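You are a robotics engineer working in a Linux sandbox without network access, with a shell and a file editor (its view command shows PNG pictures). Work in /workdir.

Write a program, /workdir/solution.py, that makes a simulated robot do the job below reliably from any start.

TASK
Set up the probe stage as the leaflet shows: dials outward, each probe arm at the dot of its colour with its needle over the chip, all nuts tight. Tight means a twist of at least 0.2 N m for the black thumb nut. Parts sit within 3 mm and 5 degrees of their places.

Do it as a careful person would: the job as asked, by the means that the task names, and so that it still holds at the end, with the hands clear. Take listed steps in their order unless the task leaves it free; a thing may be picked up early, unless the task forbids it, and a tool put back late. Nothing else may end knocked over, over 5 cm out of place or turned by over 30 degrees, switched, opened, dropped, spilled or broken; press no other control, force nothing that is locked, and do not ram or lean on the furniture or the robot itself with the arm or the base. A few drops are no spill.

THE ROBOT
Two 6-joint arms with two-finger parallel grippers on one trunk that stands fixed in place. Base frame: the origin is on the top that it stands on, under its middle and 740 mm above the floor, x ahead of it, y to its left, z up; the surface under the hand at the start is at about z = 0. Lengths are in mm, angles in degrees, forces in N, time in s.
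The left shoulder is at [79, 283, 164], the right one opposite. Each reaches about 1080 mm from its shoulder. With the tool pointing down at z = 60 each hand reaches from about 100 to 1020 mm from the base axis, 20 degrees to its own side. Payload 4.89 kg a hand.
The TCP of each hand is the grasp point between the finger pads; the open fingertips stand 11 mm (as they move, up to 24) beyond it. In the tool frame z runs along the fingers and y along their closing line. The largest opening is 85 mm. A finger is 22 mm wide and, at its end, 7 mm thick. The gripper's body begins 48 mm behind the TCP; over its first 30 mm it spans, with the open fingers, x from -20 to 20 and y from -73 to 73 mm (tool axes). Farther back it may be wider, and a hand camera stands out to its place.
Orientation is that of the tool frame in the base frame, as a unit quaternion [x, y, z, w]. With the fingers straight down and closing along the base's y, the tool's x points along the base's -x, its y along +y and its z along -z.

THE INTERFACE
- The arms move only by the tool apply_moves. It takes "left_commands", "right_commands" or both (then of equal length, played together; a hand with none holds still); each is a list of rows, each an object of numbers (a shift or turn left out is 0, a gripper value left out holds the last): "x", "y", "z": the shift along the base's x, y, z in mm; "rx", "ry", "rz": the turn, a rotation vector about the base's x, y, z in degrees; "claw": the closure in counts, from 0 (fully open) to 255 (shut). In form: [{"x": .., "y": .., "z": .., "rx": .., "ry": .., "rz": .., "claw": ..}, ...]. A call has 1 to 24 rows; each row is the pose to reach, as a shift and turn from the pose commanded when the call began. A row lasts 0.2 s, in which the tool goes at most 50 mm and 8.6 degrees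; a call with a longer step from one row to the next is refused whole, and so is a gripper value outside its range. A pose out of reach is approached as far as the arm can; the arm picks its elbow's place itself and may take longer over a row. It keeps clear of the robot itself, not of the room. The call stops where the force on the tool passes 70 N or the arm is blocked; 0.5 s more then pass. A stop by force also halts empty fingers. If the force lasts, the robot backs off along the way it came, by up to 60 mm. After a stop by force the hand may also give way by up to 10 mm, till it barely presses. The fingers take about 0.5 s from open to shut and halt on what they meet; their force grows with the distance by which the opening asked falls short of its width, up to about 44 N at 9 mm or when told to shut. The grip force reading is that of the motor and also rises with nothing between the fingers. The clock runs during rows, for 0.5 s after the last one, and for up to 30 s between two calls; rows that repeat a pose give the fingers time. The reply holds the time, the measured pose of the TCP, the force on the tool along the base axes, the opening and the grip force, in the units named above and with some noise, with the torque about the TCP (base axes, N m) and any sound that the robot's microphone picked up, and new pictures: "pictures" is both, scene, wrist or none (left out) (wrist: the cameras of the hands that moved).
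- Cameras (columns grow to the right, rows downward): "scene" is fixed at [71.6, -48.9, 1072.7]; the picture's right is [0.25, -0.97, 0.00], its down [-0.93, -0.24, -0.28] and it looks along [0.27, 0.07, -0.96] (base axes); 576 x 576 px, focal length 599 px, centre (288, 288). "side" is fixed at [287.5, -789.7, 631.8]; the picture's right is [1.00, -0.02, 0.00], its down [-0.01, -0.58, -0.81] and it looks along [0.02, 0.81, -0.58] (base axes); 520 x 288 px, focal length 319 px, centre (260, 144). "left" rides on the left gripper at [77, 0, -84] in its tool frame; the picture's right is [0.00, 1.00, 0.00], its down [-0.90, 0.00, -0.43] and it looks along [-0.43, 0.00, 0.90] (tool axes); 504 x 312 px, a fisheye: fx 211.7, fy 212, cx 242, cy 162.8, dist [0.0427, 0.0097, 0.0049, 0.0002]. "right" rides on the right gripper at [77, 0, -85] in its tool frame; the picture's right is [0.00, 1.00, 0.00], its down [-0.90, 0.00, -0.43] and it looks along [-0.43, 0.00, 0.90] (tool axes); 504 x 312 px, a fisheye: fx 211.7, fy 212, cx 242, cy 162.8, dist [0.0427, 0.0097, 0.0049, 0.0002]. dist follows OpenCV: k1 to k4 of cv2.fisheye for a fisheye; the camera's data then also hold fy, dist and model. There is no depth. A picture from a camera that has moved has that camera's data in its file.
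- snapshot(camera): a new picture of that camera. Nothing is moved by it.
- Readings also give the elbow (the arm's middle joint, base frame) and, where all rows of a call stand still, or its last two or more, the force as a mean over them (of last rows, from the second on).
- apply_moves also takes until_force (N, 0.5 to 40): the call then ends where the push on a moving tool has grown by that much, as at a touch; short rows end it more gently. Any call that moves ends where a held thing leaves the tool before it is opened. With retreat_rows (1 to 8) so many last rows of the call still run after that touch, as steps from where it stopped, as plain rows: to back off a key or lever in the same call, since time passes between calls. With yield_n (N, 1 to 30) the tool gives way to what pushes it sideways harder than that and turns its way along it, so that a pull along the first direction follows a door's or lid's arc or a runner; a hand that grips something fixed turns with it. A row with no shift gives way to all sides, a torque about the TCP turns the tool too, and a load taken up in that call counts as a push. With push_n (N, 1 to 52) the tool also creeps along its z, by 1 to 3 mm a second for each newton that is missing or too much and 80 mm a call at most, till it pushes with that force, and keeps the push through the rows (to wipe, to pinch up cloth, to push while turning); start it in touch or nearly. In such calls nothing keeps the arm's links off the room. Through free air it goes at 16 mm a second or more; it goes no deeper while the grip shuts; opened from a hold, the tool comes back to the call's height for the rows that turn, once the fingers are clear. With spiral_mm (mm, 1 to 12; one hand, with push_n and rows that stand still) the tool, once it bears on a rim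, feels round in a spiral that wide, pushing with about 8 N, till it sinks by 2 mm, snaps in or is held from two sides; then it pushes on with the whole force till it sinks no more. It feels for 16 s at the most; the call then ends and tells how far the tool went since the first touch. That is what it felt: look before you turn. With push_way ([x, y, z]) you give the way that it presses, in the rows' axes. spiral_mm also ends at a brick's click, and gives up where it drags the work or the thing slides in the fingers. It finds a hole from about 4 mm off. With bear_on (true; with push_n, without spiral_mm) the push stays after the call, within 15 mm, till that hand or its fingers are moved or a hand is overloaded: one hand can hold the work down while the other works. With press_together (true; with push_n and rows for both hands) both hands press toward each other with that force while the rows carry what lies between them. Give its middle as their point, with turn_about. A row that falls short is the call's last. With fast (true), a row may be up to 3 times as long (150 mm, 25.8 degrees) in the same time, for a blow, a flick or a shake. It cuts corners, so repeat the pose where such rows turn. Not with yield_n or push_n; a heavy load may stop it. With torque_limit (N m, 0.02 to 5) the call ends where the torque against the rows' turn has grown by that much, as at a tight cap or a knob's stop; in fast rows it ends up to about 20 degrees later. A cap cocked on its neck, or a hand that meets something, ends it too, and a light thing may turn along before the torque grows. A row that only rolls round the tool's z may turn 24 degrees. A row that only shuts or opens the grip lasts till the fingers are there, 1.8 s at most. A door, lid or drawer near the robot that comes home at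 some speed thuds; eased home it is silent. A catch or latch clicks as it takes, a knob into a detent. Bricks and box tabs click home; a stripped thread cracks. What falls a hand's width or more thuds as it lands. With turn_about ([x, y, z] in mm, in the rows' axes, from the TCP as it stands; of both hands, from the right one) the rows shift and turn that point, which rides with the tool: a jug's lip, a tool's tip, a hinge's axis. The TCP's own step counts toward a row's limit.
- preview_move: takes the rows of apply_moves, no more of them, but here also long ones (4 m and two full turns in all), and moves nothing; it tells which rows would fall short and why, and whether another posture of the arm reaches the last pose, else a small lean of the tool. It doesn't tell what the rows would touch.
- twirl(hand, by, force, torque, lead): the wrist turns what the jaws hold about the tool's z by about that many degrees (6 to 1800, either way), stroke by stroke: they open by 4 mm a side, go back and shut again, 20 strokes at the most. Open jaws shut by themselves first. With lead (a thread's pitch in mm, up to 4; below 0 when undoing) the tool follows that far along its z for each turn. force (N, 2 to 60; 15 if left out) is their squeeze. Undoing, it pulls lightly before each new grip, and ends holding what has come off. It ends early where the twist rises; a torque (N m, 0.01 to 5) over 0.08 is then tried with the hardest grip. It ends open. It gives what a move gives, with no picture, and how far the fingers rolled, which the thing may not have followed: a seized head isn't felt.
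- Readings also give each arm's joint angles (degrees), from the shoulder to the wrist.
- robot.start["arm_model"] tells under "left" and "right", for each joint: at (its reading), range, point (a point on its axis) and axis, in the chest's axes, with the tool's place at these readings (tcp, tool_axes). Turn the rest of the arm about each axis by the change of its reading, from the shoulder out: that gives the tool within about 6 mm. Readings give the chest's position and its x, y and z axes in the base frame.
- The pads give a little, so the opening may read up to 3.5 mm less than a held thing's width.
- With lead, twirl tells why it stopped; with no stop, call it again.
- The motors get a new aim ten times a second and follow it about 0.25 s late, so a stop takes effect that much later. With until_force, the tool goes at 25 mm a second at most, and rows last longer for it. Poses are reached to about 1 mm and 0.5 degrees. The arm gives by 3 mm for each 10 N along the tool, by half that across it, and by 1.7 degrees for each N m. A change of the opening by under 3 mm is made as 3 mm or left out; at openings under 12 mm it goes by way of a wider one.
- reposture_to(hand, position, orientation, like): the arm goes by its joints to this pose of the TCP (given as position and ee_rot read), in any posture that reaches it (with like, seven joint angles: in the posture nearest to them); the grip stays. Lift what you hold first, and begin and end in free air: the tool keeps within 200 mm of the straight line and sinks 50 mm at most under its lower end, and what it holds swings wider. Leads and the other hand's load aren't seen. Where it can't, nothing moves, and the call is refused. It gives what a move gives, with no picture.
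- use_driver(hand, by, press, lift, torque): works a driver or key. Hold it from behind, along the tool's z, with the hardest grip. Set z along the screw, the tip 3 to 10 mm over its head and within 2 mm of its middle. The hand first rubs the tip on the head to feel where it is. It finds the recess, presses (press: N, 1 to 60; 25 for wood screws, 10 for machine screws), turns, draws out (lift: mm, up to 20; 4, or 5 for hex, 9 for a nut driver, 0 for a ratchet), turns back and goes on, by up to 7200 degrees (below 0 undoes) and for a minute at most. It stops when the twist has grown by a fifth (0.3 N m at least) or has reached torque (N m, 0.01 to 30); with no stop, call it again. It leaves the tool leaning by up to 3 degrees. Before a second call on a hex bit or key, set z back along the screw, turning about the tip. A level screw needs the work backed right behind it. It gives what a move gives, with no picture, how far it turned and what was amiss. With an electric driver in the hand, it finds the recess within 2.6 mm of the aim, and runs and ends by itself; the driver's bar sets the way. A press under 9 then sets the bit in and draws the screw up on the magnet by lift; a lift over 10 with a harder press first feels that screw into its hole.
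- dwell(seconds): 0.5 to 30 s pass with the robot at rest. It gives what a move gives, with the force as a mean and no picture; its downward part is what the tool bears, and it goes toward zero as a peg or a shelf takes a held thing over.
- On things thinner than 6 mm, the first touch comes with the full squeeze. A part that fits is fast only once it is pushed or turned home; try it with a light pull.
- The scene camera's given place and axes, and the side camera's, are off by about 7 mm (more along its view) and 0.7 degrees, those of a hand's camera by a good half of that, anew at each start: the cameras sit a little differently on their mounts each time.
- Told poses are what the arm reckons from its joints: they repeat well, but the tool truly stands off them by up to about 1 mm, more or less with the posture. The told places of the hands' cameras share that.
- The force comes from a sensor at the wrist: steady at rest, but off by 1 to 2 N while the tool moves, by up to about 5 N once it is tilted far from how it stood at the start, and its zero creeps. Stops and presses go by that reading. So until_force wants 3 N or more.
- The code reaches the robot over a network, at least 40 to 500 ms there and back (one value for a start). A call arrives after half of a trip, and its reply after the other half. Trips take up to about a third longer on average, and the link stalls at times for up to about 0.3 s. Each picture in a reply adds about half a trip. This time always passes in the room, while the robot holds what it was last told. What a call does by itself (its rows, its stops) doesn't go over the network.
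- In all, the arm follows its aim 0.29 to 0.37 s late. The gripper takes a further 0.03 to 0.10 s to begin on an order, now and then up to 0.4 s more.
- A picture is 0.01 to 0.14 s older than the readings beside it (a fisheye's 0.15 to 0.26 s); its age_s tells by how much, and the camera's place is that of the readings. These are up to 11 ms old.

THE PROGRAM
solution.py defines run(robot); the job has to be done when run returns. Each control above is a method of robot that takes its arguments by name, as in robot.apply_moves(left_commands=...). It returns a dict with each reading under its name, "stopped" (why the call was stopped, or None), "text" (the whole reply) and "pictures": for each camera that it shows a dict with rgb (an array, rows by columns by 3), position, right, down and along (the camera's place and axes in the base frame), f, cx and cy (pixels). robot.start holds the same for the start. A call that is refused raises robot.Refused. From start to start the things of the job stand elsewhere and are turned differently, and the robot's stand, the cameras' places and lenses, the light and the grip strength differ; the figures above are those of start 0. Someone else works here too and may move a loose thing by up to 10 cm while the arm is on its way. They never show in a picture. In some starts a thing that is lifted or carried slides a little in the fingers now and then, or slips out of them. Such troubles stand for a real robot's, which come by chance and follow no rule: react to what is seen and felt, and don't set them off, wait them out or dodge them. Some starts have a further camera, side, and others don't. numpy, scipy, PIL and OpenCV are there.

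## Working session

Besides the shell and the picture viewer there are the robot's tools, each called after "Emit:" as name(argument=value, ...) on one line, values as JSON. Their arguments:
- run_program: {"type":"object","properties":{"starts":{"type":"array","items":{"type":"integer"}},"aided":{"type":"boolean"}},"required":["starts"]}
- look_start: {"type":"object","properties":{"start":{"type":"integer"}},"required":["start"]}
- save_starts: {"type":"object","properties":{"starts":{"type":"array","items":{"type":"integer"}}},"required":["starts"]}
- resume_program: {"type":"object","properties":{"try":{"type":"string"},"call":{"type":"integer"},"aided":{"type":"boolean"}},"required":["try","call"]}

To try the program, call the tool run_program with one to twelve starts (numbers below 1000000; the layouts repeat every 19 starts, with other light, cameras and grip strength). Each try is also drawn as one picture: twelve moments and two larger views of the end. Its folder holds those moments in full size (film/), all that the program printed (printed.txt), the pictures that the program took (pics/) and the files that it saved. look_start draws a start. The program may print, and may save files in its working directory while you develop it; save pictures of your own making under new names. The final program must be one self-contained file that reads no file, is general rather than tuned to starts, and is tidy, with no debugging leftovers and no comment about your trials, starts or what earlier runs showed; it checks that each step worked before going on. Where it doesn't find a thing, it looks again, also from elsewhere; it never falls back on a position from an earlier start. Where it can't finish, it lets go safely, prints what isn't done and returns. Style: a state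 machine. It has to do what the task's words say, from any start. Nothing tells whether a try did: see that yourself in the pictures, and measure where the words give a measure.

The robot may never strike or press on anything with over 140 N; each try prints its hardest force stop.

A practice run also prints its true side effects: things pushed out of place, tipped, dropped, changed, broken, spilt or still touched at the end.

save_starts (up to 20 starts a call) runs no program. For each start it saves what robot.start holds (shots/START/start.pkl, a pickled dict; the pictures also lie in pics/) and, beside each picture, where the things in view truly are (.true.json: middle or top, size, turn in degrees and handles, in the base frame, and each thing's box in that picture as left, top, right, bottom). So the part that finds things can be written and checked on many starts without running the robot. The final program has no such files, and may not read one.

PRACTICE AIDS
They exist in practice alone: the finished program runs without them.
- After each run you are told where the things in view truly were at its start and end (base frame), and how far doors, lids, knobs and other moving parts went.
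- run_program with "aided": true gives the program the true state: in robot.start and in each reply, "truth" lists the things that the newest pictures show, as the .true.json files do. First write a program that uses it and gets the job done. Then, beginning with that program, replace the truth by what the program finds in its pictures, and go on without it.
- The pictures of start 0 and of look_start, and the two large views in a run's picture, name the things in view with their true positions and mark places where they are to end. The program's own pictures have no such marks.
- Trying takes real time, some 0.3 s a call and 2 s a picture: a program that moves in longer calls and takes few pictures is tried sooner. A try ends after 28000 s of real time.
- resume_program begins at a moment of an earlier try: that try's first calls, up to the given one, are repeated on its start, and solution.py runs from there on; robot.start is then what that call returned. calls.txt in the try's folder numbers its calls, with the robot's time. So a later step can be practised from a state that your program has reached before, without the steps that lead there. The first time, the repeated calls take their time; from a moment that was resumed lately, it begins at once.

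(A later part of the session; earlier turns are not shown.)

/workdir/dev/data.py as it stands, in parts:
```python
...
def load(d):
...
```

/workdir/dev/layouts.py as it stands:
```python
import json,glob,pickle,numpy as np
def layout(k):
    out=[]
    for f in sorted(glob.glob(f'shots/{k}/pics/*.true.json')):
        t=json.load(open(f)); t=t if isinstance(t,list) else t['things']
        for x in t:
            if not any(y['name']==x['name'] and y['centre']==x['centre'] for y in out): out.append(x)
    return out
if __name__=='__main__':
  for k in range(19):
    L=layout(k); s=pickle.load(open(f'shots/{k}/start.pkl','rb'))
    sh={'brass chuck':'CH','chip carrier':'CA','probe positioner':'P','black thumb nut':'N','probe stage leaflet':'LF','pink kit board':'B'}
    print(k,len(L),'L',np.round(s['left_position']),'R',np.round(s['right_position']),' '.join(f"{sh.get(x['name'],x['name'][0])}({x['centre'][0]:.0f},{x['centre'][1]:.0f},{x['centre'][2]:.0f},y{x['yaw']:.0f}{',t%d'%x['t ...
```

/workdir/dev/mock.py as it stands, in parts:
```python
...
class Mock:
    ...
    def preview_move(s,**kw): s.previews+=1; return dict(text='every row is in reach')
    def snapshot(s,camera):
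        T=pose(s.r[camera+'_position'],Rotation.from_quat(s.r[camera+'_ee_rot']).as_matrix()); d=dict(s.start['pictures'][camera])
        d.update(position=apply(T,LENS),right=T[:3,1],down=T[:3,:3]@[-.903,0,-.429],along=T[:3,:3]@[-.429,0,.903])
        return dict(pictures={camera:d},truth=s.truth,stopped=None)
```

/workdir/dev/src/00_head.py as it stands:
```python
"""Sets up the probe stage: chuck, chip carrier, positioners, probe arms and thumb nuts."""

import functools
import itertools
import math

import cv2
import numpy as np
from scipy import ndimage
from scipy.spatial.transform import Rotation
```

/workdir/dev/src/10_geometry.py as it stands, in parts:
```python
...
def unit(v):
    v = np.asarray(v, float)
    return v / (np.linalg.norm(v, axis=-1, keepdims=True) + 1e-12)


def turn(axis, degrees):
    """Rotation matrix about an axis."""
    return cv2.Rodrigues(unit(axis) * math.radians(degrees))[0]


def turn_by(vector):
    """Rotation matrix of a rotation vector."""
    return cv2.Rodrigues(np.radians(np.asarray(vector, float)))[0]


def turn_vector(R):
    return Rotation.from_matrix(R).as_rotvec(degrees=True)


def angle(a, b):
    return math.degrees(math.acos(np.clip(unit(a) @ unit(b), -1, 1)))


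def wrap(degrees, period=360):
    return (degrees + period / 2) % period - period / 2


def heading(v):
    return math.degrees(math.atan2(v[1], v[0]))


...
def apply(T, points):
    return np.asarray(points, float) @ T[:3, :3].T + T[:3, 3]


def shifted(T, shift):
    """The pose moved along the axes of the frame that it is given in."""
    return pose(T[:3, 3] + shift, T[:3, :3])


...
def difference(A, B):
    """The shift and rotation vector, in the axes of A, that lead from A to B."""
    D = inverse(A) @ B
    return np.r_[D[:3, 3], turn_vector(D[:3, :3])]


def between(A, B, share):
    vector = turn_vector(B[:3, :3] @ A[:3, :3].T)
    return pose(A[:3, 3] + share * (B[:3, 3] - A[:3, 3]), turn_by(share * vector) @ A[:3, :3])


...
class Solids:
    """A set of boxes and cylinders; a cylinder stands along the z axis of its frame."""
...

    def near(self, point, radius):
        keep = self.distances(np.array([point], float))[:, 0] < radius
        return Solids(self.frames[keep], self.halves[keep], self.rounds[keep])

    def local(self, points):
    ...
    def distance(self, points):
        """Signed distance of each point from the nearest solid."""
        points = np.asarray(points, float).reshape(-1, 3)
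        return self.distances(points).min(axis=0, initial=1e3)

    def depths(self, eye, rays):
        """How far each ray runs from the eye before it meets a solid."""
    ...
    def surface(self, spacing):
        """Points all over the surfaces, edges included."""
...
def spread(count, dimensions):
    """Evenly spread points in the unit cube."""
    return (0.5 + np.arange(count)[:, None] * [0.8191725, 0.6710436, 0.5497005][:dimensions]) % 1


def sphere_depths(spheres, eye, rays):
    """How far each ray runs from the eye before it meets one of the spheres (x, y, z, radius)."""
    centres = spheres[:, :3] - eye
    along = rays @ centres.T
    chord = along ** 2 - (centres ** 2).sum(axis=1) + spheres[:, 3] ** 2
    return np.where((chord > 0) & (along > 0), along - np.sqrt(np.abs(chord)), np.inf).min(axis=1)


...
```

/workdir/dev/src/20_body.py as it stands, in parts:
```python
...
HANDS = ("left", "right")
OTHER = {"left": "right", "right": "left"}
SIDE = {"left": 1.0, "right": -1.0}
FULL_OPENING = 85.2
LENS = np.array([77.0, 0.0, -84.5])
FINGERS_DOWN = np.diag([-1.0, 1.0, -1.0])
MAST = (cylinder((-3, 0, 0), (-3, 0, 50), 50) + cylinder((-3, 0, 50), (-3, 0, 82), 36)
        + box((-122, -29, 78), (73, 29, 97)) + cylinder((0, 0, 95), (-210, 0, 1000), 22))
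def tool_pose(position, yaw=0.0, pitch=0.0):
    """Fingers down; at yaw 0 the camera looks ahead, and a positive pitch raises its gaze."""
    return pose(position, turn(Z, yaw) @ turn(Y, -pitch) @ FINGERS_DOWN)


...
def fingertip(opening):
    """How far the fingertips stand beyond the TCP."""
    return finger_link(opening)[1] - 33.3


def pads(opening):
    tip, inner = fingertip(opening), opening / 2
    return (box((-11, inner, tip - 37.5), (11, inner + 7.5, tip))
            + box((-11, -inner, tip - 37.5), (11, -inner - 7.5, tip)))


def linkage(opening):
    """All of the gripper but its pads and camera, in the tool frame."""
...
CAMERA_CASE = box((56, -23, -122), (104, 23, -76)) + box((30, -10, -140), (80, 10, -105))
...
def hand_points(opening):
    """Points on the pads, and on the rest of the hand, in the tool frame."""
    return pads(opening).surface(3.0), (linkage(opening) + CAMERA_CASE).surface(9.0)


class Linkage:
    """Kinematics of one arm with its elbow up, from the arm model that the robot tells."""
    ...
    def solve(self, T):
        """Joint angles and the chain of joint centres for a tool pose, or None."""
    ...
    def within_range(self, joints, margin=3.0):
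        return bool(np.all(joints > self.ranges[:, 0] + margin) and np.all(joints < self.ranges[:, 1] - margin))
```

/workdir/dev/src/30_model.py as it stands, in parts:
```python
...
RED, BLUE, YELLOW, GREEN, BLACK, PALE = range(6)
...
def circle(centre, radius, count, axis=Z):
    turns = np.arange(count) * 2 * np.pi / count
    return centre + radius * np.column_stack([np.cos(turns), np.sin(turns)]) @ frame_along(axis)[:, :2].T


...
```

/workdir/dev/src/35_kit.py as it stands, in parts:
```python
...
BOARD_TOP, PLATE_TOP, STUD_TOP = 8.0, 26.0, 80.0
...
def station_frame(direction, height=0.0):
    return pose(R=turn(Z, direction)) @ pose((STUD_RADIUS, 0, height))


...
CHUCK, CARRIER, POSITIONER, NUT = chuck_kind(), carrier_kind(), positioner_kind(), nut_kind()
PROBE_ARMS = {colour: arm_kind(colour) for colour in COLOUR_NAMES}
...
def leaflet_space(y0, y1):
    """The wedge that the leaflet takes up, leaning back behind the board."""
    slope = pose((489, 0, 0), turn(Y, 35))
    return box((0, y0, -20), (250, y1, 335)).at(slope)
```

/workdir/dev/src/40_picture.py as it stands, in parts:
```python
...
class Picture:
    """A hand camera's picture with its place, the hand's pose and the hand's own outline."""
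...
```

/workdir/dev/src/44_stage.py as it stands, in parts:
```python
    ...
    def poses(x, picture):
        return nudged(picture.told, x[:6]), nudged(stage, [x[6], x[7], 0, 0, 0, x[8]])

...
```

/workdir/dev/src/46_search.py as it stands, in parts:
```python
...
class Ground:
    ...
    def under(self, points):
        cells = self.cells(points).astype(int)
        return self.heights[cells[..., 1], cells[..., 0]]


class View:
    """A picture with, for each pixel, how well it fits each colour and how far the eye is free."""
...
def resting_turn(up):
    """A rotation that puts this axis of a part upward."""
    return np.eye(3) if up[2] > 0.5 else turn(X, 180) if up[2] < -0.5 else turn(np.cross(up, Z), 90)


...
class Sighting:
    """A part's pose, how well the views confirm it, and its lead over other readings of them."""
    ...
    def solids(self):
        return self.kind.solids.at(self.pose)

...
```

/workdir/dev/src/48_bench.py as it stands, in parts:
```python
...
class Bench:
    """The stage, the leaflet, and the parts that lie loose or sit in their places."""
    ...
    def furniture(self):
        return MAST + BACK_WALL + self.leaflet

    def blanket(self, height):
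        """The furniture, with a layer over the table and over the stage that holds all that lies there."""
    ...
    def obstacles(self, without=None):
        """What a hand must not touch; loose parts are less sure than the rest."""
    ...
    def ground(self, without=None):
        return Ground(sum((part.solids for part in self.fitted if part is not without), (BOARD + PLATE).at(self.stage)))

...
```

```bash
cd /workdir; cat > dev/src/50_motion.py <<'E'
# --------------------------------------------------------------------------------------
# Moving the arms
# --------------------------------------------------------------------------------------

class Setback(Exception):
    """A step that did not work out and that may be tried anew."""


class NoWay(Setback):
    """A pose that the hand cannot get to."""


def claw_for(opening):
    return int(round(np.clip(255 * (1 - opening / FULL_OPENING), 0, 255)))


def steps(A, B, length=45.0, degrees=8.0):
    """Poses along the straight way from A to B, without A."""
    d = difference(A, B)
    count = max(1, math.ceil(np.linalg.norm(d[:3]) / length), math.ceil(np.linalg.norm(d[3:]) / degrees))
    return [between(A, B, (i + 1) / count) for i in range(count)]


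def backed(T, distance):
    """The tool pose drawn back along the fingers."""
    return T @ pose((0, 0, -distance))


def lean_and_yaw(T):
    """Splits an orientation into a yaw with the fingers down and a lean that follows it."""
    lean = unit(np.cross(-Z, T[:3, 2])) * angle(-Z, T[:3, 2])
    return lean, heading(turn_by(-lean) @ -T[:3, 0])


def sphere_gap(a, b):
    """The smallest gap between two sets of spheres (x, y, z, radius)."""
    distances = np.linalg.norm(a[:, None, :3] - b[None, :, :3], axis=2)
    return float((distances - a[:, 3:] - b[:, 3]).min())


class Posture:
    """An arm's joint angles at a tool pose, and spheres that enclose it."""

    COUNTS = (2, 5, 4, 10, 4, 11, 4, 4, 4)
    SHOULDER, TRUNK, FOREARM = sum(COUNTS[:3]), sum(COUNTS[:4]), sum(COUNTS[:6])
    HAND = np.array([[0, 0, -112, 42], [0, 30, -66, 30], [0, -30, -66, 30], [0, 0, -25, 32], [0, 0, 8, 20],
                     [80, 0, -99, 35], [50, 0, -122, 22]], float)

    def __init__(self, T, joints, links):
        self.joints = joints
        self.links = np.vstack([np.column_stack([a + np.outer(np.arange(count) / (count - 1), b - a), [radius] * count])
                                for (a, b, radius), count in zip(links, self.COUNTS)])
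        self.hand = np.column_stack([apply(T, self.HAND[:, :3]), self.HAND[:, 3]])
        self.spheres = np.vstack([self.links, self.hand])
        self.own_gap = sphere_gap(self.spheres[self.FOREARM:], self.links[:self.TRUNK])

    def gap(self, other):
        return sphere_gap(self.spheres, other.spheres)


class Arm:
    """One arm with its gripper and camera."""

    LEAST_OWN_GAP, AMPLE_OWN_GAP = 32.0, 58.0
    LEAST_GAP, AMPLE_GAP = 14.0, 45.0
    MOST_BEND = 158.0
    PARK_FACINGS = (25, 55, 85, 115, 0)
    LEVELS = (95, 120, 150, 210, 280, 360, 440)

    def __init__(self, cell, hand):
        self.cell, self.hand = cell, hand
        start = cell.readings
        self.linkage = Linkage(hand, start["arm_model"][hand], np.array(start["chest position"], float))
        self.mount, self.stage = np.zeros(6), None
        parks = [self.park_pose(SIDE[hand] * facing) for facing in self.PARK_FACINGS]
        self.parks = [(T, self.posture(T)) for T in parks]

    @property
    def other(self):
        return self.cell.arms[OTHER[self.hand]]

    @property
    def pose(self):
        return pose(self.reading("position"), Rotation.from_quat(self.reading("ee_rot")).as_matrix())

    @property
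    def opening(self):
        return float(self.reading("opening"))

    def reading(self, name):
        return self.cell.readings[f"{self.hand}_{name}"]

    def park_pose(self, facing):
        place = self.linkage.base * [1, 1, 0] + turn(Z, facing) @ [370, self.linkage.offsets[2], 370]
        return tool_pose(place, facing)

    def posture(self, T):
        solved = self.linkage.solve(T)
        return solved and Posture(T, *solved)

    def fits(self, T, margin=3.0):
        """The posture at a tool pose if that is in reach, and the arm clear of itself and the room."""
        posture = self.posture(T)
        if (not posture or not self.linkage.within_range(posture.joints, margin)
                or posture.joints[2] > self.MOST_BEND or not 25 < posture.joints[4] < 155
                or posture.own_gap < self.LEAST_OWN_GAP - 3 + min(margin, 3)
                or sphere_gap(posture.hand, posture.links[Posture.TRUNK:Posture.FOREARM - 3]) < 0):
            return None
        moving = posture.links[Posture.SHOULDER:]
        return posture if (self.cell.room.distance(moving[:, :3]) - moving[:, 3]).min() > self.LEAST_GAP else None

    def cramp(self, poses, margin=3.0):
        """By how many mm the arm lacks ample room at these poses; infinite where it cannot take them."""
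        postures = [self.fits(T, margin) for T in poses]
        if not all(postures):
            return np.inf
        gap = max(min(p.gap(parked) for p in postures) for _, parked in self.other.parks)
        if gap < self.LEAST_GAP:
            return np.inf
        return max(self.AMPLE_OWN_GAP - min(p.own_gap for p in postures), 0) + max(self.AMPLE_GAP - gap, 0) / 2

    def sweeps(self, A, B):
        """Ways from A to B: straight, round the arm's base and wide round it, with each way of turning the wrist."""
        base = self.linkage.base * [1, 1, 0]
        (lean_a, yaw_a), (lean_b, yaw_b) = lean_and_yaw(A), lean_and_yaw(B)
        a, b = A[:3, 3] - base, B[:3, 3] - base
        swing = wrap(heading(b) - SIDE[self.hand] * 20) - wrap(heading(a) - SIDE[self.hand] * 20)
        rolls = [self.posture(T).joints[5] for T in (A, B)]
        spin = wrap(yaw_b - yaw_a)
        spin += 360 * round((swing - SIDE[self.hand] * (rolls[1] - rolls[0]) - spin) / 360)
        for curved, bulge in ((False, 0), (True, 0), (True, 110)):
            length = np.linalg.norm(b - a) * (1 + 0.6 * curved * abs(swing) / 180) + 3 * bulge
            count = max(1, math.ceil(length / 45), math.ceil(math.hypot(spin, *(lean_b - lean_a)) / 8))
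            way = []
            for share in np.arange(1, count + 1) / count:
                place = a + share * (b - a)
                if curved:
                    place = turn(Z, share * swing) @ (a + share * (turn(Z, -swing) @ b - a))
                    place += bulge * math.sin(np.pi * share) * unit(place * [1, 1, 0])
                R = turn_by(lean_a + share * (lean_b - lean_a)) @ turn(Z, yaw_a + share * spin) @ FINGERS_DOWN
                way.append(pose(base + place, R))
            yield way

    def is_free(self, way, start, other, gaps, points, solids, clearance):
        """Tells whether the arm can follow these poses with these gaps, and the hand's points clear of the solids."""
        last = self.posture(start)
        for T in way:
            posture = self.fits(T, margin=0.5)
            if (not posture or np.abs(posture.joints - last.joints).max() > 45
                    or posture.own_gap < gaps[0] or posture.gap(other) < gaps[1]
                    or solids.near(T[:3, 3], 230).distance(apply(T, points)).min() < clearance):
                return False
            last = posture
        return True

    def routes(self, goal, other, load=None):
        """Ways up, across and down to the goal, the roomy and low ones first."""
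        start, ends = self.pose, (self.posture(self.pose), self.posture(goal))
        points = TRAVEL_POINTS if load is None else np.vstack([TRAVEL_POINTS, load])
        lowest = max(start[2, 3], goal[2, 3])
        levels = [None, lowest] + [level for level in self.LEVELS if level > lowest + 10]
        ample = (min(self.AMPLE_OWN_GAP, *(end.own_gap - 2 for end in ends)),
                 min(self.AMPLE_GAP, *(end.gap(other) - 2 for end in ends)))
        for gaps, level in itertools.product((ample, (0, min(self.LEAST_GAP, ample[1]))), levels):
            A, B = (T if level is None else shifted(T, (level - T[2, 3]) * Z) for T in (start, goal))
            rise = steps(start, A, 35) if A[2, 3] > start[2, 3] + 0.5 else []
            sink = steps(B, goal, 35) if B[2, 3] > goal[2, 3] + 0.5 else []
            if all(self.is_free(way, T, other, gaps, BODY_POINTS, self.cell.furniture, 2)
                   for way, T in ((rise, start), (sink, B))):
                for way in self.sweeps(A, B):
                    if self.is_free(way, A, other, gaps, points, self.cell.skyline, 6):
                        yield rise + way + sink
                        break

    def rows(self, way, opening=None):
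        start, rows, last = self.pose, [], np.zeros(3)
        for T in way:
            vector = turn_vector(T[:3, :3] @ start[:3, :3].T)
            last = min(vector, vector - 360 * unit(vector), key=lambda v: np.linalg.norm(v - last))
            rows.append(dict(zip(("x", "y", "z", "rx", "ry", "rz"), np.r_[T[:3, 3] - start[:3, 3], last].tolist())))
            if opening is not None:
                rows[-1]["claw"] = claw_for(opening)
        return {f"{self.hand}_commands": rows}

    def allows(self, way):
        """Asks the robot whether it would follow these poses."""
        picked = sorted(set(np.linspace(0, len(way) - 1, 24).round().astype(int)))
        try:
            return "fall short" not in self.cell.robot.preview_move(**self.rows([way[i] for i in picked]))["text"]
        except self.cell.robot.Refused:
            return False

    def follow(self, way, opening=None, **options):
        """Runs through the poses; returns why the arm was stopped, or None."""
        while way:
            way = steps(self.pose, way[0], 48.0, 8.4) + way[1:]
            count = 24 if len(way) > 48 or len(way) <= 24 else (len(way) + 1) // 2
            stopped = self.cell.call("apply_moves", **self.rows(way[:count], opening), **options)
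            if stopped:
                return stopped
            if np.linalg.norm(self.pose[:3, 3] - way[:count][-1][:3, 3]) > 12:
                return "the hand fell short of its aim"
            way = way[count:]
        return None

    def move(self, way, opening=None, **options):
        """Like follow, for moves that nothing should stop."""
        stopped = self.follow(way, opening, **options)
        if stopped:
            raise Setback(stopped)

    def set_opening(self, opening):
        return self.cell.call("apply_moves", **{f"{self.hand}_commands": [{"claw": claw_for(opening)}]})

    def travel(self, goal, load=None, opening=None, then=()):
        """Goes to a pose through free air; the other arm makes room for it and for the poses to come."""
        way = self.clear_way(goal, load, then) or (self.withdraw(load) and self.clear_way(goal, load, then))
        if not way:
            raise NoWay(f"no free way for the {self.hand} hand")
        self.move(way + way[-1:], opening)

    def clear_way(self, goal, load, then):
        other, postures = self.other, [self.posture(T) for T in (goal, *then)]
        if not all(postures):
            return None
        here = other.pose
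        places = [(min(p.gap(there) for p in postures), np.linalg.norm(T - here), T, there)
                  for T, there in [(here, other.posture(here))] + other.parks]
        places.sort(key=lambda place: (-min(place[0], self.AMPLE_GAP), place[1]))
        for gap, _, place, there in places[:4]:
            routes = self.routes(goal, there, load)
            first = next(routes, None) if gap > self.LEAST_GAP - 2 else None
            if first is None or (np.linalg.norm(place - other.pose) > 5 and not other.go_aside(place)):
                continue
            return next((way for way in itertools.islice(itertools.chain([first], routes), 4)
                         if self.allows(way + list(then))), None)
        return None

    def go_aside(self, place, load=None):
        routes = self.routes(place, self.other.posture(self.other.pose), load)
        way = next((way for way in itertools.islice(routes, 4) if self.allows(way)), None)
        if way:
            self.move(way)
        return bool(way)

    def withdraw(self, load=None):
        """Goes to the nearest parking place that it can get to."""
        places = sorted((T for T, _ in self.parks), key=lambda T: np.linalg.norm(T - self.pose))
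        return any(self.go_aside(place, load) for place in places[:3])

    def blinds(self, posture):
        """The spheres of both arms that may stand before this arm's camera."""
        return np.vstack([posture.links[:Posture.FOREARM], self.other.posture(self.other.pose).spheres])

    def picture(self):
        data = self.cell.robot.snapshot(camera=self.hand)["pictures"][self.hand]
        return Picture(data, self.pose, self.opening, self.mount, self.blinds(self.posture(self.pose)))

    def viewpoints(self, target, distance, tilts):
        """Tool poses from which the camera sees the target, with what each costs."""
        here = self.pose
        joints = self.posture(here).joints
        patch = target + np.vstack([circle(np.zeros(3), 20, 4), np.zeros(3)])
        for tilt, yaw in itertools.product(tilts, range(0, 360, 30)):
            sight = turn(Z, yaw) @ turn(Y, -tilt) @ -Z
            T = tool_pose((0, 0, 0), yaw, tilt - 20)
            T = shifted(T, target - distance * sight - apply(T, LENS))
            cramp = self.cramp([T], margin=10.0)
            if cramp > 15 or self.cell.skyline.near(T[:3, 3], 230).distance(apply(T, TRAVEL_POINTS)).min() < 8:
                continue
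            posture, eye = self.posture(T), apply(T, LENS)
            rays, reach = unit(patch - eye), np.linalg.norm(patch - eye, axis=1) - 12
            own = np.minimum(sphere_depths(posture.links[:Posture.FOREARM], eye, rays), MAST.depths(eye, rays))
            if own[-1] < reach[-1]:
                continue
            blocked = np.mean(sphere_depths(self.blinds(posture), eye, rays) < reach) + 3 * np.mean(own < reach)
            yield (np.linalg.norm(T[:3, 3] - here[:3, 3]) + 3 * np.abs(posture.joints - joints).max()
                   + 8 * abs(tilt - tilts[0]) + 400 * blocked + 20 * cramp), T


BODY_POINTS = (linkage(50.0) + CAMERA_CASE).surface(25.0)
TRAVEL_POINTS = (pads(FULL_OPENING) + pads(0.0) + linkage(FULL_OPENING) + CAMERA_CASE).surface(25.0)


class Cell:
    """The robot with its two arms, at the bench."""

    def __init__(self, robot):
        self.robot, self.readings, self.bench = robot, robot.start, Bench()
        self.update_room()
        self.arms = {hand: Arm(self, hand) for hand in HANDS}
        self.active = self.arms["left"]

    def update_room(self):
        self.furniture, self.room, self.skyline = self.bench.furniture, self.bench.blanket(38), self.bench.blanket(47)

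    def call(self, name, **arguments):
        reply = getattr(self.robot, name)(**arguments)
        self.readings = {**self.readings, **reply}
        return reply["stopped"]

    def view(self, arm):
        self.active = arm
        return View(arm.picture(), self.bench.stage)

    def look_at(self, target, distance, tilts, earlier=(), across=None):
        """A new view of a place, from another side than the earlier ones and at best across an axis; or None."""
        options = []
        for arm in self.arms.values():
            for cost, T in arm.viewpoints(target, distance, tilts):
                sight = unit(apply(T, LENS) - target)
                apart = min((angle(sight, view.eye - target) for view in earlier), default=90)
                cost += 500 * (arm is not self.active) + 25 * max(45 - apart, 0)
                if across is not None:
                    cost += 1200 * abs(sight @ across)
                if apart > 14:
                    options.append((cost, arm, T))
        for _, arm, T in sorted(options, key=lambda option: option[0])[:5]:
            try:
                arm.travel(T, opening=FULL_OPENING)
            except NoWay:
                continue
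            return self.view(arm)
        return None

E
cat > /tmp/e.py <<'E'
import pickle,glob,re
for f in sorted(glob.glob('dev/src/[0-5]*.py')): exec(open(f).read())
s=pickle.load(open('shots/0/start.pkl','rb'))
for h in HANDS:
    L=Linkage(h,s['arm_model'][h],np.array(s['chest position'],float))
    for yaw in (0,30): print(h,yaw,L.solve(tool_pose((400,0,200),yaw))[0].round(1))
E
python /tmp/e.py
```

```text
left 0 [ 36.7   7.9 103.5 111.4  90.   36.7]
left 30 [ 36.7   7.9 103.5 111.4  90.   66.7]
right 0 [ 36.6   7.9 103.5 111.4  90.   36.6]
right 30 [ 36.6   7.9 103.5 111.4  90.    6.6]
```

```bash
cd /workdir; sed -i 's/round((swing - SIDE\[self.hand\] \* (rolls/round((swing + SIDE[self.hand] * (rolls/' dev/src/50_motion.py
cat > dev/src/55_planning.py <<'E'
# --------------------------------------------------------------------------------------
# Planning the grips. A part that lies wrongly is tipped over about the closing line,
# set down and gripped anew, as often as it takes
# --------------------------------------------------------------------------------------

HOVER = 45.0


class Grip:
    """A way to hold a part: the tool's pose in the part's frame and the width between the pads."""

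    def __init__(self, T, width, cost):
        self.pose, self.width, self.cost = T, width, cost


def flank_grips(half, is_round):
    """Tool poses in the frame of a gripping zone, with their costs; the pads have to cover enough of it."""
    width, least, ample = 2 * half[1], *((4.0, 8.0) if is_round else (45.0, min(24 * half[2], 280.0)))
    zone = np.insert((2 * spread(500, 2) - 1) * [half[0], half[2]], 1, 0, axis=1)
    size = 2 * half[2] * (1 if is_round else 2 * half[0])
    for pitch, offset in itertools.product(range(0, 360, 15), (0, -5, 5) if is_round else (0, -11, 11)):
        R = turn(Y, pitch) @ FINGERS_DOWN
        local = (zone - offset * X) @ R
        covers = []
        for depth in np.arange(local[:, 2].min() + 4, local[:, 2].max() + 8, 1.5 if half[2] < 10 else 3.0):
            covers.append(size * np.mean((np.abs(local[:, 0]) < 9.5) & (np.abs(local[:, 2] - depth + 19) < 18)))
            if covers[-1] >= least:
                cost = 25 * max(1 - covers[-1] / ample, 0) + 0.6 * abs(offset)
                for flip in (np.eye(3), turn(Z, 180)):
                    yield pose(offset * X + (depth - fingertip(width)) * R[:, 2], R @ flip), cost
            if covers[-1] >= ample or (len(covers) > 1 and least <= covers[-1] <= covers[-2]):
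                break


@functools.lru_cache(maxsize=None)
def all_grips(kind):
    """The grips for a kind of part, their poses, and the corners of their pads in the part's frame."""
    shapes = {half: list(flank_grips(half, kind.is_round)) for half in {half for _, half in kind.flanks}}
    grips = [Grip(zone @ T, 2 * half[1], cost) for zone, half in kind.flanks for T, cost in shapes[half]]
    tips = [[(x, y * (g.width / 2 + 7.5), fingertip(g.width)) for x in (-11, 11) for y in (-1, 1)] for g in grips]
    poses = np.array([g.pose for g in grips])
    return grips, poses, np.array(tips) @ poses[:, :3, :3].transpose(0, 2, 1) + poses[:, None, :3, 3]


class Planner:
    """Plans how a part gets into one of its seats; with no seats, how it gets out of the way."""

    STEEPEST, STEEPEST_AT_SEAT, MOST_ROLL = 62.0, 17.0, 40.0
    SLACKS = (14.0, 8.0)
    PLACES = [(150, y) for y in (0, 80, -80, 160, -160, 240, -240)] + [(70, 230), (70, -230), (130, 320), (130, -320)]

    def __init__(self, cell, part, seats, banned):
        self.cell, self.kind, self.seats, self.banned = cell, part.kind, seats, banned
        self.obstacles = cell.bench.obstacles(without=part)
        self.others = sum((other.solids for other in cell.bench.loose if other is not part), Solids())
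        self.ground = cell.bench.ground(without=part)
        self.finishes, self.rests = {}, {}

    def slack(self, T, grip):
        """How much wider than the part the fingers can open with it at this pose; None if the hand has no room."""
        tool = T @ grip.pose
        near, own = self.obstacles.near(tool[:3, 3], 260), self.kind.solids.at(T)
        close = near.near(tool[:3, 3], 100)
        if close.distance(apply(tool, hand_points(grip.width)[0])).min() < 1.5:
            return None
        for slack in self.SLACKS:
            pad_points, body_points = hand_points(grip.width + slack)
            for distance in (0, 14, 30, HOVER):
                at = backed(tool, distance)
                if (close.distance(apply(at, pad_points)).min() < 1.5
                        or (near + own).distance(apply(at, body_points)).min() < 4):
                    break
            else:
                above = [shifted(at, height * Z) for at in (tool, backed(tool, HOVER)) for height in (35, 70)]
                if all(self.cell.furniture.distance(apply(at, BODY_POINTS)).min() > 4 for at in above):
                    return slack
        return None

    def cramp(self, arm, tool):
        if any(arm is who and np.linalg.norm(difference(tool, T)) < 14 for who, T in self.banned):
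            return np.inf
        return arm.cramp([tool, backed(tool, HOVER), shifted(tool, 60 * Z)])

    def leans(self, poses, up):
        """For tool poses in the part's frame: how far they lean and roll when this axis points up."""
        return (np.degrees(np.arccos(np.clip(-poses[..., :3, 2] @ up, -1, 1))),
                np.degrees(np.arcsin(np.clip(np.abs(poses[..., :3, 1] @ up), 0, 1))))

    def grips(self, T, last):
        """The arms, grips and slacks that can take the part at this pose, the best first."""
        grips, poses, tips = all_grips(self.kind)
        lean, roll = self.leans(poses, T[2, :3])
        seat_lean, seat_roll = self.leans(poses, Z)
        usable = (lean < self.STEEPEST) & (roll < self.MOST_ROLL)
        if last and self.seats:
            usable &= (seat_lean < self.STEEPEST_AT_SEAT) & (seat_roll < 5)
        corners = apply(T, tips[usable])
        usable[usable] = (corners[..., 2] > self.ground.under(corners) + 1).all(axis=1)
        queue = []
        for i, arm in itertools.product(np.flatnonzero(usable), self.cell.arms.values()):
            cost = grips[i].cost + 0.25 * lean[i] + 0.1 * seat_lean[i] + 0.3 * roll[i]
            cost += 0.02 * np.linalg.norm(T[:3, 3] - arm.linkage.base) + 2 * (arm is not self.cell.active)
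            cost += 0.02 * angle(T[:3, :3] @ -poses[i, :3, 0], T[:3, 3] - arm.linkage.base)
            queue.append((cost, len(queue), arm, grips[i], None))
        heapq.heapify(queue)
        cramps = {}
        while queue:
            cost, number, arm, grip, slack = heapq.heappop(queue)
            if slack is not None:
                yield arm, grip, slack
                continue
            key = arm.hand, grip.pose[:3, :3].round(2).tobytes()
            if key not in cramps:
                cramps[key] = self.cramp(arm, T @ grip.pose)
            slack = self.slack(T, grip) if cramps[key] < np.inf else None
            if slack is not None:
                heapq.heappush(queue, (cost + cramps[key] + self.SLACKS[0] - slack, number, arm, grip, slack))

    def resting_poses(self, up):
        """Free places on the board for the part, with this axis up."""
        key = tuple(up.round(2))
        if key not in self.rests:
            self.rests[key] = []
            for place, yaw in itertools.product(self.PLACES, range(0, 360, 30)):
                R = turn(Z, yaw) @ resting_turn(up)
                body = apply(pose(R=R), self.kind.pieces[0][0].surface(8.0))
                shift = np.r_[place - (R @ self.kind.centre)[:2], BOARD_TOP - body[:, 2].min()]
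                T = self.cell.bench.stage @ pose(shift, R)
                feet = apply(T, self.kind.feet)
                if np.all(self.ground.under(feet) == BOARD_TOP) and self.others.distance(feet).min() > 28:
                    self.rests[key].append(T)
        return self.rests[key]

    def targets(self, arm, grip, T, moves):
        """The poses, with their slacks, where the part can go from T so that it is seated in so many moves."""
        def way_from_here(target):
            return (np.linalg.norm(target[:3, 3] - T[:3, 3])
                    + 1.5 * abs(wrap(lean_and_yaw(target @ grip.pose)[1] - lean_and_yaw(T @ grip.pose)[1])))

        if moves == 1 and self.seats:
            lean, roll = self.leans(grip.pose, Z)
            targets = self.seats if lean < self.STEEPEST_AT_SEAT + 8 and roll < 8 else []
        else:
            ups = list(self.kind.ups)
            if self.kind.is_round:
                across = turn(Z, 15 * round(heading(grip.pose[:, 1]) / 15)) @ X
                ups[-1:] = [across, -across]
            ups = [up for up in ups if np.all(np.less(self.leans(grip.pose, up), (self.STEEPEST + 3, 8)))]
            targets = [target for up in ups for target in self.resting_poses(up)]
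        for target in sorted(targets, key=way_from_here):
            key = target.round(1).tobytes(), moves
            if not self.finishes.get(key, True) or self.cramp(arm, target @ grip.pose) > 12:
                continue
            slack = self.slack(target, grip)
            if slack is None:
                continue
            if key not in self.finishes:
                self.finishes[key] = moves == 1 or self.plan(target, moves - 1) is not None
            if self.finishes[key]:
                yield target, slack

    def plan(self, T, moves):
        """The arm, grip and slack with which the first of so many moves begins, or None."""
        for arm, grip, slack in itertools.islice(self.grips(T, moves == 1), 60):
            if next(self.targets(arm, grip, T, moves), None):
                return arm, grip, slack
        return None

E
sed -i 's/^import functools$/import enum\nimport functools\nimport heapq/' dev/src/00_head.py
cat > dev/t18.py <<'E'
import pickle,glob,sys,time
for f in sorted(glob.glob('dev/src/[0-5]*.py')): exec(compile(open(f).read(),f,'exec'))
exec(open('dev/mock.py').read()); np.set_printoptions(precision=1,suppress=True)
m=Mock(0); c=Cell(m); st=pose((273,-10,0)); c.bench.stage=st; c.bench.leaflet=leaflet_space(-250,230); c.update_room()
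for k in (CHUCK,CARRIER,POSITIONER,PROBE_ARMS[RED],NUT):
    t0=time.time(); print(k.name,len(all_grips(k)[0]),time.time()-t0)
    z={CHUCK:26,CARRIER:38,POSITIONER:26,NUT:75}.get(k,56)
    base=st@(pose((0,0,z)) if k in(CHUCK,CARRIER) else station_frame(58,z))
    seats=[base@pose(R=turn(Z,a)) for a in (range(0,360,30) if k in(CHUCK,NUT) else [0])]
    for up in k.ups:
        R=turn(Z,40)@resting_turn(up); T=pose((300,-300,8-(k.pieces[0][0].surface(8.)@R.T)[:,2].min()),R)
        part=Sighting(k,T); t0=time.time(); P=Planner(c,part,seats,[]); out=''
        for moves in (1,2,3,4):
            r=P.plan(T,moves)
            if r: break
        while r:
            arm,g,sl=r; tg,s2=next(P.targets(arm,g,T,moves))
            out+=' | %s lean %.0f->%.0f tip %s cost %.0f at %s up %s'%(arm.hand[0],angle((T@g.pose)[:3,2],-Z),angle((tg@g.pose)[:3,2],-Z),apply(g.pose,(0,0,fingertip(g.width))).round(),g.cost,tg[:2,3].round(),tg[2,:3].round())
            T=tg; moves-=1; r=moves and P.plan(T,moves)
        print('  ',up,'%.1fs'%(time.time()-t0),out)
E
timeout 550 python dev/t18.py
```

```text
(no output)
```

```bash
cd /workdir; ls -la dev/src dev/t18.py; (timeout 60 python -u -X faulthandler -c "
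import faulthandler; faulthandler.dump_traceback_later(40,exit=True)
exec(open('dev/t18.py').read())" 2>&1 | tail -30)
```

```text
-rw-r--r-- 1 agent agent 1373 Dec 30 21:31 dev/t18.py

dev/src:
total 116
drwxr-xr-x 2 agent agent  4096 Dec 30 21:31 .
drwxr-xr-x 3 agent agent  4096 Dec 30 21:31 ..
-rw-r--r-- 1 agent agent   267 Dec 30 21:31 00_head.py
-rw-r--r-- 1 agent agent  7574 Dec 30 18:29 10_geometry.py
-rw-r--r-- 1 agent agent  5550 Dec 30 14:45 20_body.py
-rw-r--r-- 1 agent agent  5138 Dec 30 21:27 30_model.py
-rw-r--r-- 1 agent agent  6966 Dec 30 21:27 35_kit.py
-rw-r--r-- 1 agent agent  8315 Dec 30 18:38 40_picture.py
-rw-r--r-- 1 agent agent  3230 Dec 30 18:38 44_stage.py
-rw-r--r-- 1 agent agent 16730 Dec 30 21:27 46_search.py
-rw-r--r-- 1 agent agent  4187 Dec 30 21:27 48_bench.py
-rw-r--r-- 1 agent agent 15650 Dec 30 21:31 50_motion.py
-rw-r--r-- 1 agent agent  8961 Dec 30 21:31 55_planning.py
chuck 4464 0.027885913848876953
   [0. 0. 1.] 3.3s  | r lean 15->15 tip [-1.  0.  6.] cost 0 at [273. -10.] up [0. 0. 1.]
Timeout (0:00:40)!
Thread 0x00007f491c34a780 (most recent call first):
  File "dev/src/10_geometry.py", line 116 in distances
  File "dev/src/10_geometry.py", line 121 in distance
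  File "dev/src/55_planning.py", line 71 in slack
  File "dev/src/55_planning.py", line 115 in grips
  File "dev/src/55_planning.py", line 164 in plan
  File "dev/src/55_planning.py", line 158 in targets
  File "dev/src/55_planning.py", line 165 in plan
  File "<string>", line 14 in <module>
  File "<string>", line 3 in <module>
```

```bash
cd /workdir; cat > dev/ed.py <<'E'
def sub(f,a,b,n=1):
    f='/workdir/dev/src/'+f if '/' not in f else f
    s=open(f).read(); assert a in s,(f,a); open(f,'w').write(s.replace(a,b,n))
def cut(f,a,b,new):
    f='/workdir/dev/src/'+f if '/' not in f else f
    s=open(f).read(); i=s.index(a); j=s.index(b,i) if b else len(s); open(f,'w').write(s[:i]+new+s[j:])
E
python - <<'E'
import sys; sys.path.insert(0,'dev'); from ed import *
sub('10_geometry.py','''    def near(self, point, radius):
        keep = self.distances(np.array([point], float))[:, 0] < radius
        return Solids(self.frames[keep], self.halves[keep], self.rounds[keep])
''','''    def only(self, keep):
        return Solids(self.frames[keep], self.halves[keep], self.rounds[keep])

    def near(self, point, radius):
        return self.only(self.distances(np.array([point], float))[:, 0] < radius)

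    def clears(self, points, clearance):
        """Tells whether all points keep this distance from the solids."""
        centres = self.frames[:, :3, 3]
        spans = np.einsum("nij,nj->ni", np.abs(self.frames[:, :3, :3]), self.halves) + clearance
        close = np.all((points.min(axis=0) < centres + spans) & (points.max(axis=0) > centres - spans), axis=1)
        within = np.ones((close.sum(), len(points)), bool)
        for i in range(3):
            within &= np.abs(points[:, i] - centres[close, i, None]) < spans[close, i, None]
        close[close] = within.any(axis=1)
        return not close.any() or bool(self.only(close).distance(points[within.any(axis=0)]).min() > clearance)
''')
sub('50_motion.py',"or solids.near(T[:3, 3], 230).distance(apply(T, points)).min() < clearance):","or not solids.clears(apply(T, points), clearance)):")
sub('50_motion.py',"self.cell.skyline.near(T[:3, 3], 230).distance(apply(T, TRAVEL_POINTS)).min() < 8:","not self.cell.skyline.clears(apply(T, TRAVEL_POINTS), 8):")
cut('55_planning.py','        tool = T @ grip.pose\n','    def cramp','''        tool, with_part = T @ grip.pose, self.obstacles + self.kind.solids.at(T)
        above = [shifted(at, height * Z) for at in (tool, backed(tool, HOVER)) for height in (35, 70)]
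        if not (self.obstacles.clears(apply(tool, hand_points(grip.width)[0]), 1.5)
                and all(self.cell.furniture.clears(apply(at, BODY_POINTS), 4) for at in above)):
            return None
        for slack in self.SLACKS:
            pad_points, body_points = hand_points(grip.width + slack)
            if all(self.obstacles.clears(apply(at, pad_points), 1.5) and with_part.clears(apply(at, body_points), 4)
                   for at in (backed(tool, distance) for distance in (0, 14, 30, HOVER))):
                return slack
        return None

''')
cut('55_planning.py','        queue = []\n','    def resting_poses','''        queue, cramps, slacks = [], {}, {}
        for i, arm in itertools.product(np.flatnonzero(usable), self.cell.arms.values()):
            cost = grips[i].cost + 0.45 * lean[i] + 0.15 * seat_lean[i] + 0.3 * roll[i]
            cost += 0.02 * np.linalg.norm(T[:3, 3] - arm.linkage.base) + 2 * (arm is not self.cell.active)
            cost += 0.02 * angle(T[:3, :3] @ -poses[i, :3, 0], T[:3, 3] - arm.linkage.base)
            queue.append((cost, 0, i, arm.hand))
        heapq.heapify(queue)
        while queue and queue[0][0] < np.inf:
            cost, checks, i, hand = heapq.heappop(queue)
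            arm, grip = self.cell.arms[hand], grips[i]
            if checks == 0:
                key = hand, grip.pose[:3, :3].round(2).tobytes()
                if key not in cramps:
                    cramps[key] = self.cramp(arm, T @ grip.pose)
                heapq.heappush(queue, (cost + cramps[key], 1, i, hand))
            elif checks == 1:
                slacks[i] = slacks[i] if i in slacks else self.slack(T, grip)
                if slacks[i] is not None:
                    heapq.heappush(queue, (cost + self.SLACKS[0] - slacks[i], 2, i, hand))
            else:
                yield arm, grip, slacks[i]

    @staticmethod
    def least_moves(up):
        """How many moves it takes at least to seat a part that rests with this axis up."""
        return 1 if up[2] > 0.5 else 2 if abs(up[0]) > 0.5 else 3

''')
sub('55_planning.py','''            ups = list(self.kind.ups)
            if self.kind.is_round:
                across = turn(Z, 15 * round(heading(grip.pose[:, 1]) / 15)) @ X
                ups[-1:] = [across, -across]
            ups = [up for up in ups if np.all(np.less(self.leans(grip.pose, up), (self.STEEPEST + 3, 8)))]
            targets = [target for up in ups for target in self.resting_poses(up)]
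''','''            ups = [up for up in self.kind.ups if self.least_moves(up) < moves or not self.seats]
            if self.kind.is_round:
                across = turn(Z, 15 * round(heading(grip.pose[:, 1]) / 15)) @ Y
                ups = [way for up in ups for way in ([up] if up[2] else [across, -across])]
            ups = [up for up in ups if np.all(np.less(self.leans(grip.pose, up), (self.STEEPEST + 3, 8)))]
            targets = [target for up in ups for target in self.resting_poses(up)]
''')
E
timeout 200 python -u dev/t18.py
```

```text
chuck 4464 0.027498483657836914
   [0. 0. 1.] 0.1s  | l lean 0->0 tip [0. 0. 6.] cost 0 at [273. -10.] up [0. 0. 1.]
   [-0. -0. -1.] 27.8s 
   [1. 0. 0.] 26.1s  | r lean 0->0 tip [-4.  0.  8.] cost 0 at [ 347. -247.] up [ 1. -0.  0.] | r lean 45->45 tip [-3.  0. 10.] cost 3 at [ 403. -330.] up [0. 0. 1.] | r lean 0->0 tip [0. 0. 6.] cost 0 at [273. -10.] up [0. 0. 1.]
chip carrier 4464 0.02580714225769043
   [0. 0. 1.] 0.1s  | l lean 0->0 tip [0. 0. 3.] cost 0 at [273. -10.] up [0. 0. 1.]
   [-0. -0. -1.] 25.1s 
```

```bash
cd /workdir; python - <<'E'
import sys; sys.path.insert(0,'dev'); from ed import *
cut('55_planning.py','    def leans(self','        corners = apply','''    @staticmethod
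    def lean(poses, up, most_roll):
        """For tool poses in the part's frame: how far they lean when this axis is up; infinite if they roll too far."""
        lean = np.degrees(np.arccos(np.clip((-poses[..., :3, 2] * up).sum(axis=-1), -1, 1)))
        return np.where(np.abs((poses[..., :3, 1] * up).sum(axis=-1)) < math.sin(math.radians(most_roll)), lean, np.inf)

    def next_ups(self, poses, moves):
        """The part's axes that may point up after the first of so many moves, and the steepest lean for it."""
        if moves == 1 and self.seats:
            return [Z], self.STEEPEST_AT_SEAT
        ups = [up for up in self.kind.ups if self.least_moves(up) < moves or not self.seats]
        if self.kind.is_round:
            across = unit(np.cross(poses[..., :3, 1], Z))
            ups = [way for up in ups for way in ([up] if up[2] else [across, -across])]
        return ups, self.STEEPEST

    def grips(self, T, moves):
        """The arms, grips and slacks that can take the part at this pose, the best first."""
        grips, poses, tips = all_grips(self.kind)
        ups, steepest = self.next_ups(poses, moves)
        lean = self.lean(poses, T[2, :3], self.MOST_ROLL)
        next_lean = np.min([self.lean(poses, up, 8) for up in ups], axis=0)
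        usable = (lean < self.STEEPEST) & (next_lean < steepest)
''')
sub('55_planning.py',"cost = grips[i].cost + 0.45 * lean[i] + 0.15 * seat_lean[i] + 0.3 * roll[i]","cost = grips[i].cost + 0.3 * math.hypot(lean[i], next_lean[i]) + 20 * abs(poses[i, :3, 1] @ T[2, :3])")
cut('55_planning.py','''        if moves == 1 and self.seats:
            lean, roll''','        for target in sorted','''        ups, steepest = self.next_ups(grip.pose, moves)
        ups = [up for up in ups if self.lean(grip.pose, up, 10) < steepest + 8]
        targets = [T for up in ups for T in (self.seats if moves == 1 and self.seats else self.resting_poses(up))]
''')
sub('55_planning.py',"self.grips(T, moves == 1)","self.grips(T, moves)")
sub('55_planning.py',"targets = [T for up in ups for T in (","targets = [to for up in ups for to in (")
sub('55_planning.py',"""            self.rests[key] = []
""","""            self.rests[key], body = [], self.kind.pieces[0][0].surface(8.0)
""")
sub('55_planning.py',"""                body = apply(pose(R=R), self.kind.pieces[0][0].surface(8.0))
                shift = np.r_[place - (R @ self.kind.centre)[:2], BOARD_TOP - body[:, 2].min()]""","""                shift = np.r_[place - (R @ self.kind.centre)[:2], BOARD_TOP - (body @ R[2]).min()]""")
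sub('55_planning.py',"self.others.distance(feet).min() > 28","self.others.clears(feet, 28)")
E
timeout 300 python -u dev/t18.py
```

```text
chuck 4464 0.027793169021606445
   [0. 0. 1.] 0.1s  | r lean 15->15 tip [-1.  0.  6.] cost 0 at [273. -10.] up [0. 0. 1.]
   [-0. -0. -1.] 2.3s  | r lean 45->45 tip [-3. -1.  7.] cost 3 at [ 401. -338.] up [1. 0. 0.] | r lean 45->45 tip [-3. -1. 10.] cost 3 at [ 403. -330.] up [0. 0. 1.] | r lean 0->0 tip [0. 0. 6.] cost 0 at [273. -10.] up [0. 0. 1.]
   [1. 0. 0.] 7.4s  | r lean 0->0 tip [-4.  0.  8.] cost 0 at [ 350. -236.] up [1. 0. 0.] | l lean 47->45 tip [-3. -1. 10.] cost 3 at [423. 230.] up [0. 0. 1.] | l lean 0->0 tip [0. 0. 6.] cost 0 at [273. -10.] up [0. 0. 1.]
chip carrier 4464 0.02582573890686035
   [0. 0. 1.] 0.1s  | r lean 15->15 tip [-1.  0.  4.] cost 0 at [273. -10.] up [0. 0. 1.]
   [-0. -0. -1.] 11.5s  | r lean 30->60 tip [ 1. -4.  6.] cost 6 at [ 398. -325.] up [-0.  1.  0.] | r lean 60->30 tip [ 1. -4.  7.] cost 6 at [ 403. -330.] up [0. 0. 1.] | r lean 0->0 tip [0. 0. 3.] cost 0 at [273. -10.] up [0. 0. 1.]
   [1. 0. 0.] 39.2s  | r lean 15->15 tip [-2.  0.  7.] cost 0 at [ 350. -240.] up [1. 0. 0.] | l lean 45->45 tip [-2.  0.  9.] cost 15 at [ 343. -240.] up [0. 0. 1.] | r lean 0->0 tip [0. 0. 3.] cost 0 at [273. -10.] up [0. 0. 1.]
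positioner 1560 0.0366668701171875
   [0. 0. 1.] 0.0s  | r lean 0->0 tip [ 0.  0. 18.] cost 0 at [316.  60.] up [0. 0. 1.]
   [0. 1. 0.] 0.2s  | r lean 45->45 tip [ 1.  1. 17.] cost 0 at [ 326. -240.] up [1. 0. 0.] | r lean 45->45 tip [ 3.  0. 20.] cost 0 at [ 343. -240.] up [0. 0. 1.] | r lean 0->0 tip [ 0.  0. 18.] cost 0 at [316.  60.] up [0. 0. 1.]
   [-0. -1. -0.] 0.2s  | r lean 45->45 tip [ 2. -2. 17.] cost 0 at [ 360. -240.] up [1. 0. 0.] | l lean 45->45 tip [ 3.  0. 20.] cost 0 at [ 343. -240.] up [0. 0. 1.] | r lean 0->0 tip [ 0.  0. 18.] cost 0 at [316.  60.] up [0. 0. 1.]
   [1. 0. 0.] 0.5s  | r lean 0->0 tip [ 6.  0. 17.] cost 0 at [ 358. -232.] up [1. 0. 0.] | l lean 30->60 tip [ 7.  0. 21.] cost 0 at [ 343. -240.] up [0. 0. 1.] | r lean 0->0 tip [ 0.  0. 18.] cost 0 at [316.  60.] up [0. 0. 1.]
   [-0. -0. -1.] 0.2s  | r lean 45->45 tip [ 2.  0. 15.] cost 0 at [ 343. -257.] up [1. 0. 0.] | r lean 45->45 tip [ 3.  0. 20.] cost 0 at [ 343. -240.] up [0. 0. 1.] | r lean 0->0 tip [ 0.  0. 18.] cost 0 at [316.  60.] up [0. 0. 1.]
red probe arm 1620 0.02396869659423828
   [0. 0. 1.] 0.0s  | l lean 0->0 tip [-2.  0.  2.] cost 0 at [316.  60.] up [0. 0. 1.]
   [0. 1. 0.] 12.9s  | l lean 30->60 tip [-3.  2.  6.] cost 12 at [ 338. -237.] up [-1.  0.  0.] | r lean 60->30 tip [-3.  0.  7.] cost 11 at [ 345. -241.] up [0. 0. 1.] | r lean 0->0 tip [-2.  0.  2.] cost 0 at [316.  60.] up [0. 0. 1.]
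   [-0. -1. -0.] 12.8s  | l lean 30->60 tip [-3. -1.  6.] cost 11 at [ 348. -243.] up [-1.  0.  0.] | r lean 30->60 tip [-11.   0.  11.] cost 13 at [ 341. -239.] up [0. 0. 1.] | r lean 0->0 tip [-2.  0.  2.] cost 0 at [316.  60.] up [0. 0. 1.]
   [-1. -0. -0.] 7.3s  | r lean 60->30 tip [-3.  0.  7.] cost 11 at [ 343. -238.] up [0. 0. 1.] | r lean 0->0 tip [-2.  0.  2.] cost 0 at [316.  60.] up [0. 0. 1.]
   [-0. -0. -1.] 6.1s  | l lean 30->60 tip [-3.  0.  4.] cost 12 at [ 346. -235.] up [-1.  0.  0.] | l lean 30->60 tip [-11.   0.  11.] cost 13 at [423. -12.] up [0. 0. 1.] | l lean 0->0 tip [-2.  0.  2.] cost 0 at [316.  60.] up [0. 0. 1.]
thumb nut 4464 0.02556610107421875
   [0. 0. 1.] 0.1s  | r lean 15->15 tip [-1.  0.  5.] cost 0 at [316.  60.] up [0. 0. 1.]
   [-0. -0. -1.] 1.5s 
   [1. 0. 0.] 10.8s  | r lean 15->15 tip [-3.  0.  9.] cost 0 at [ 347. -233.] up [1. 0. 0.] | l lean 45->45 tip [-3.  0. 11.] cost 15 at [ 343. -240.] up [0. 0. 1.] | r lean 0->0 tip [0. 0. 3.] cost 0 at [316.  60.] up [0. 0. 1.]
```

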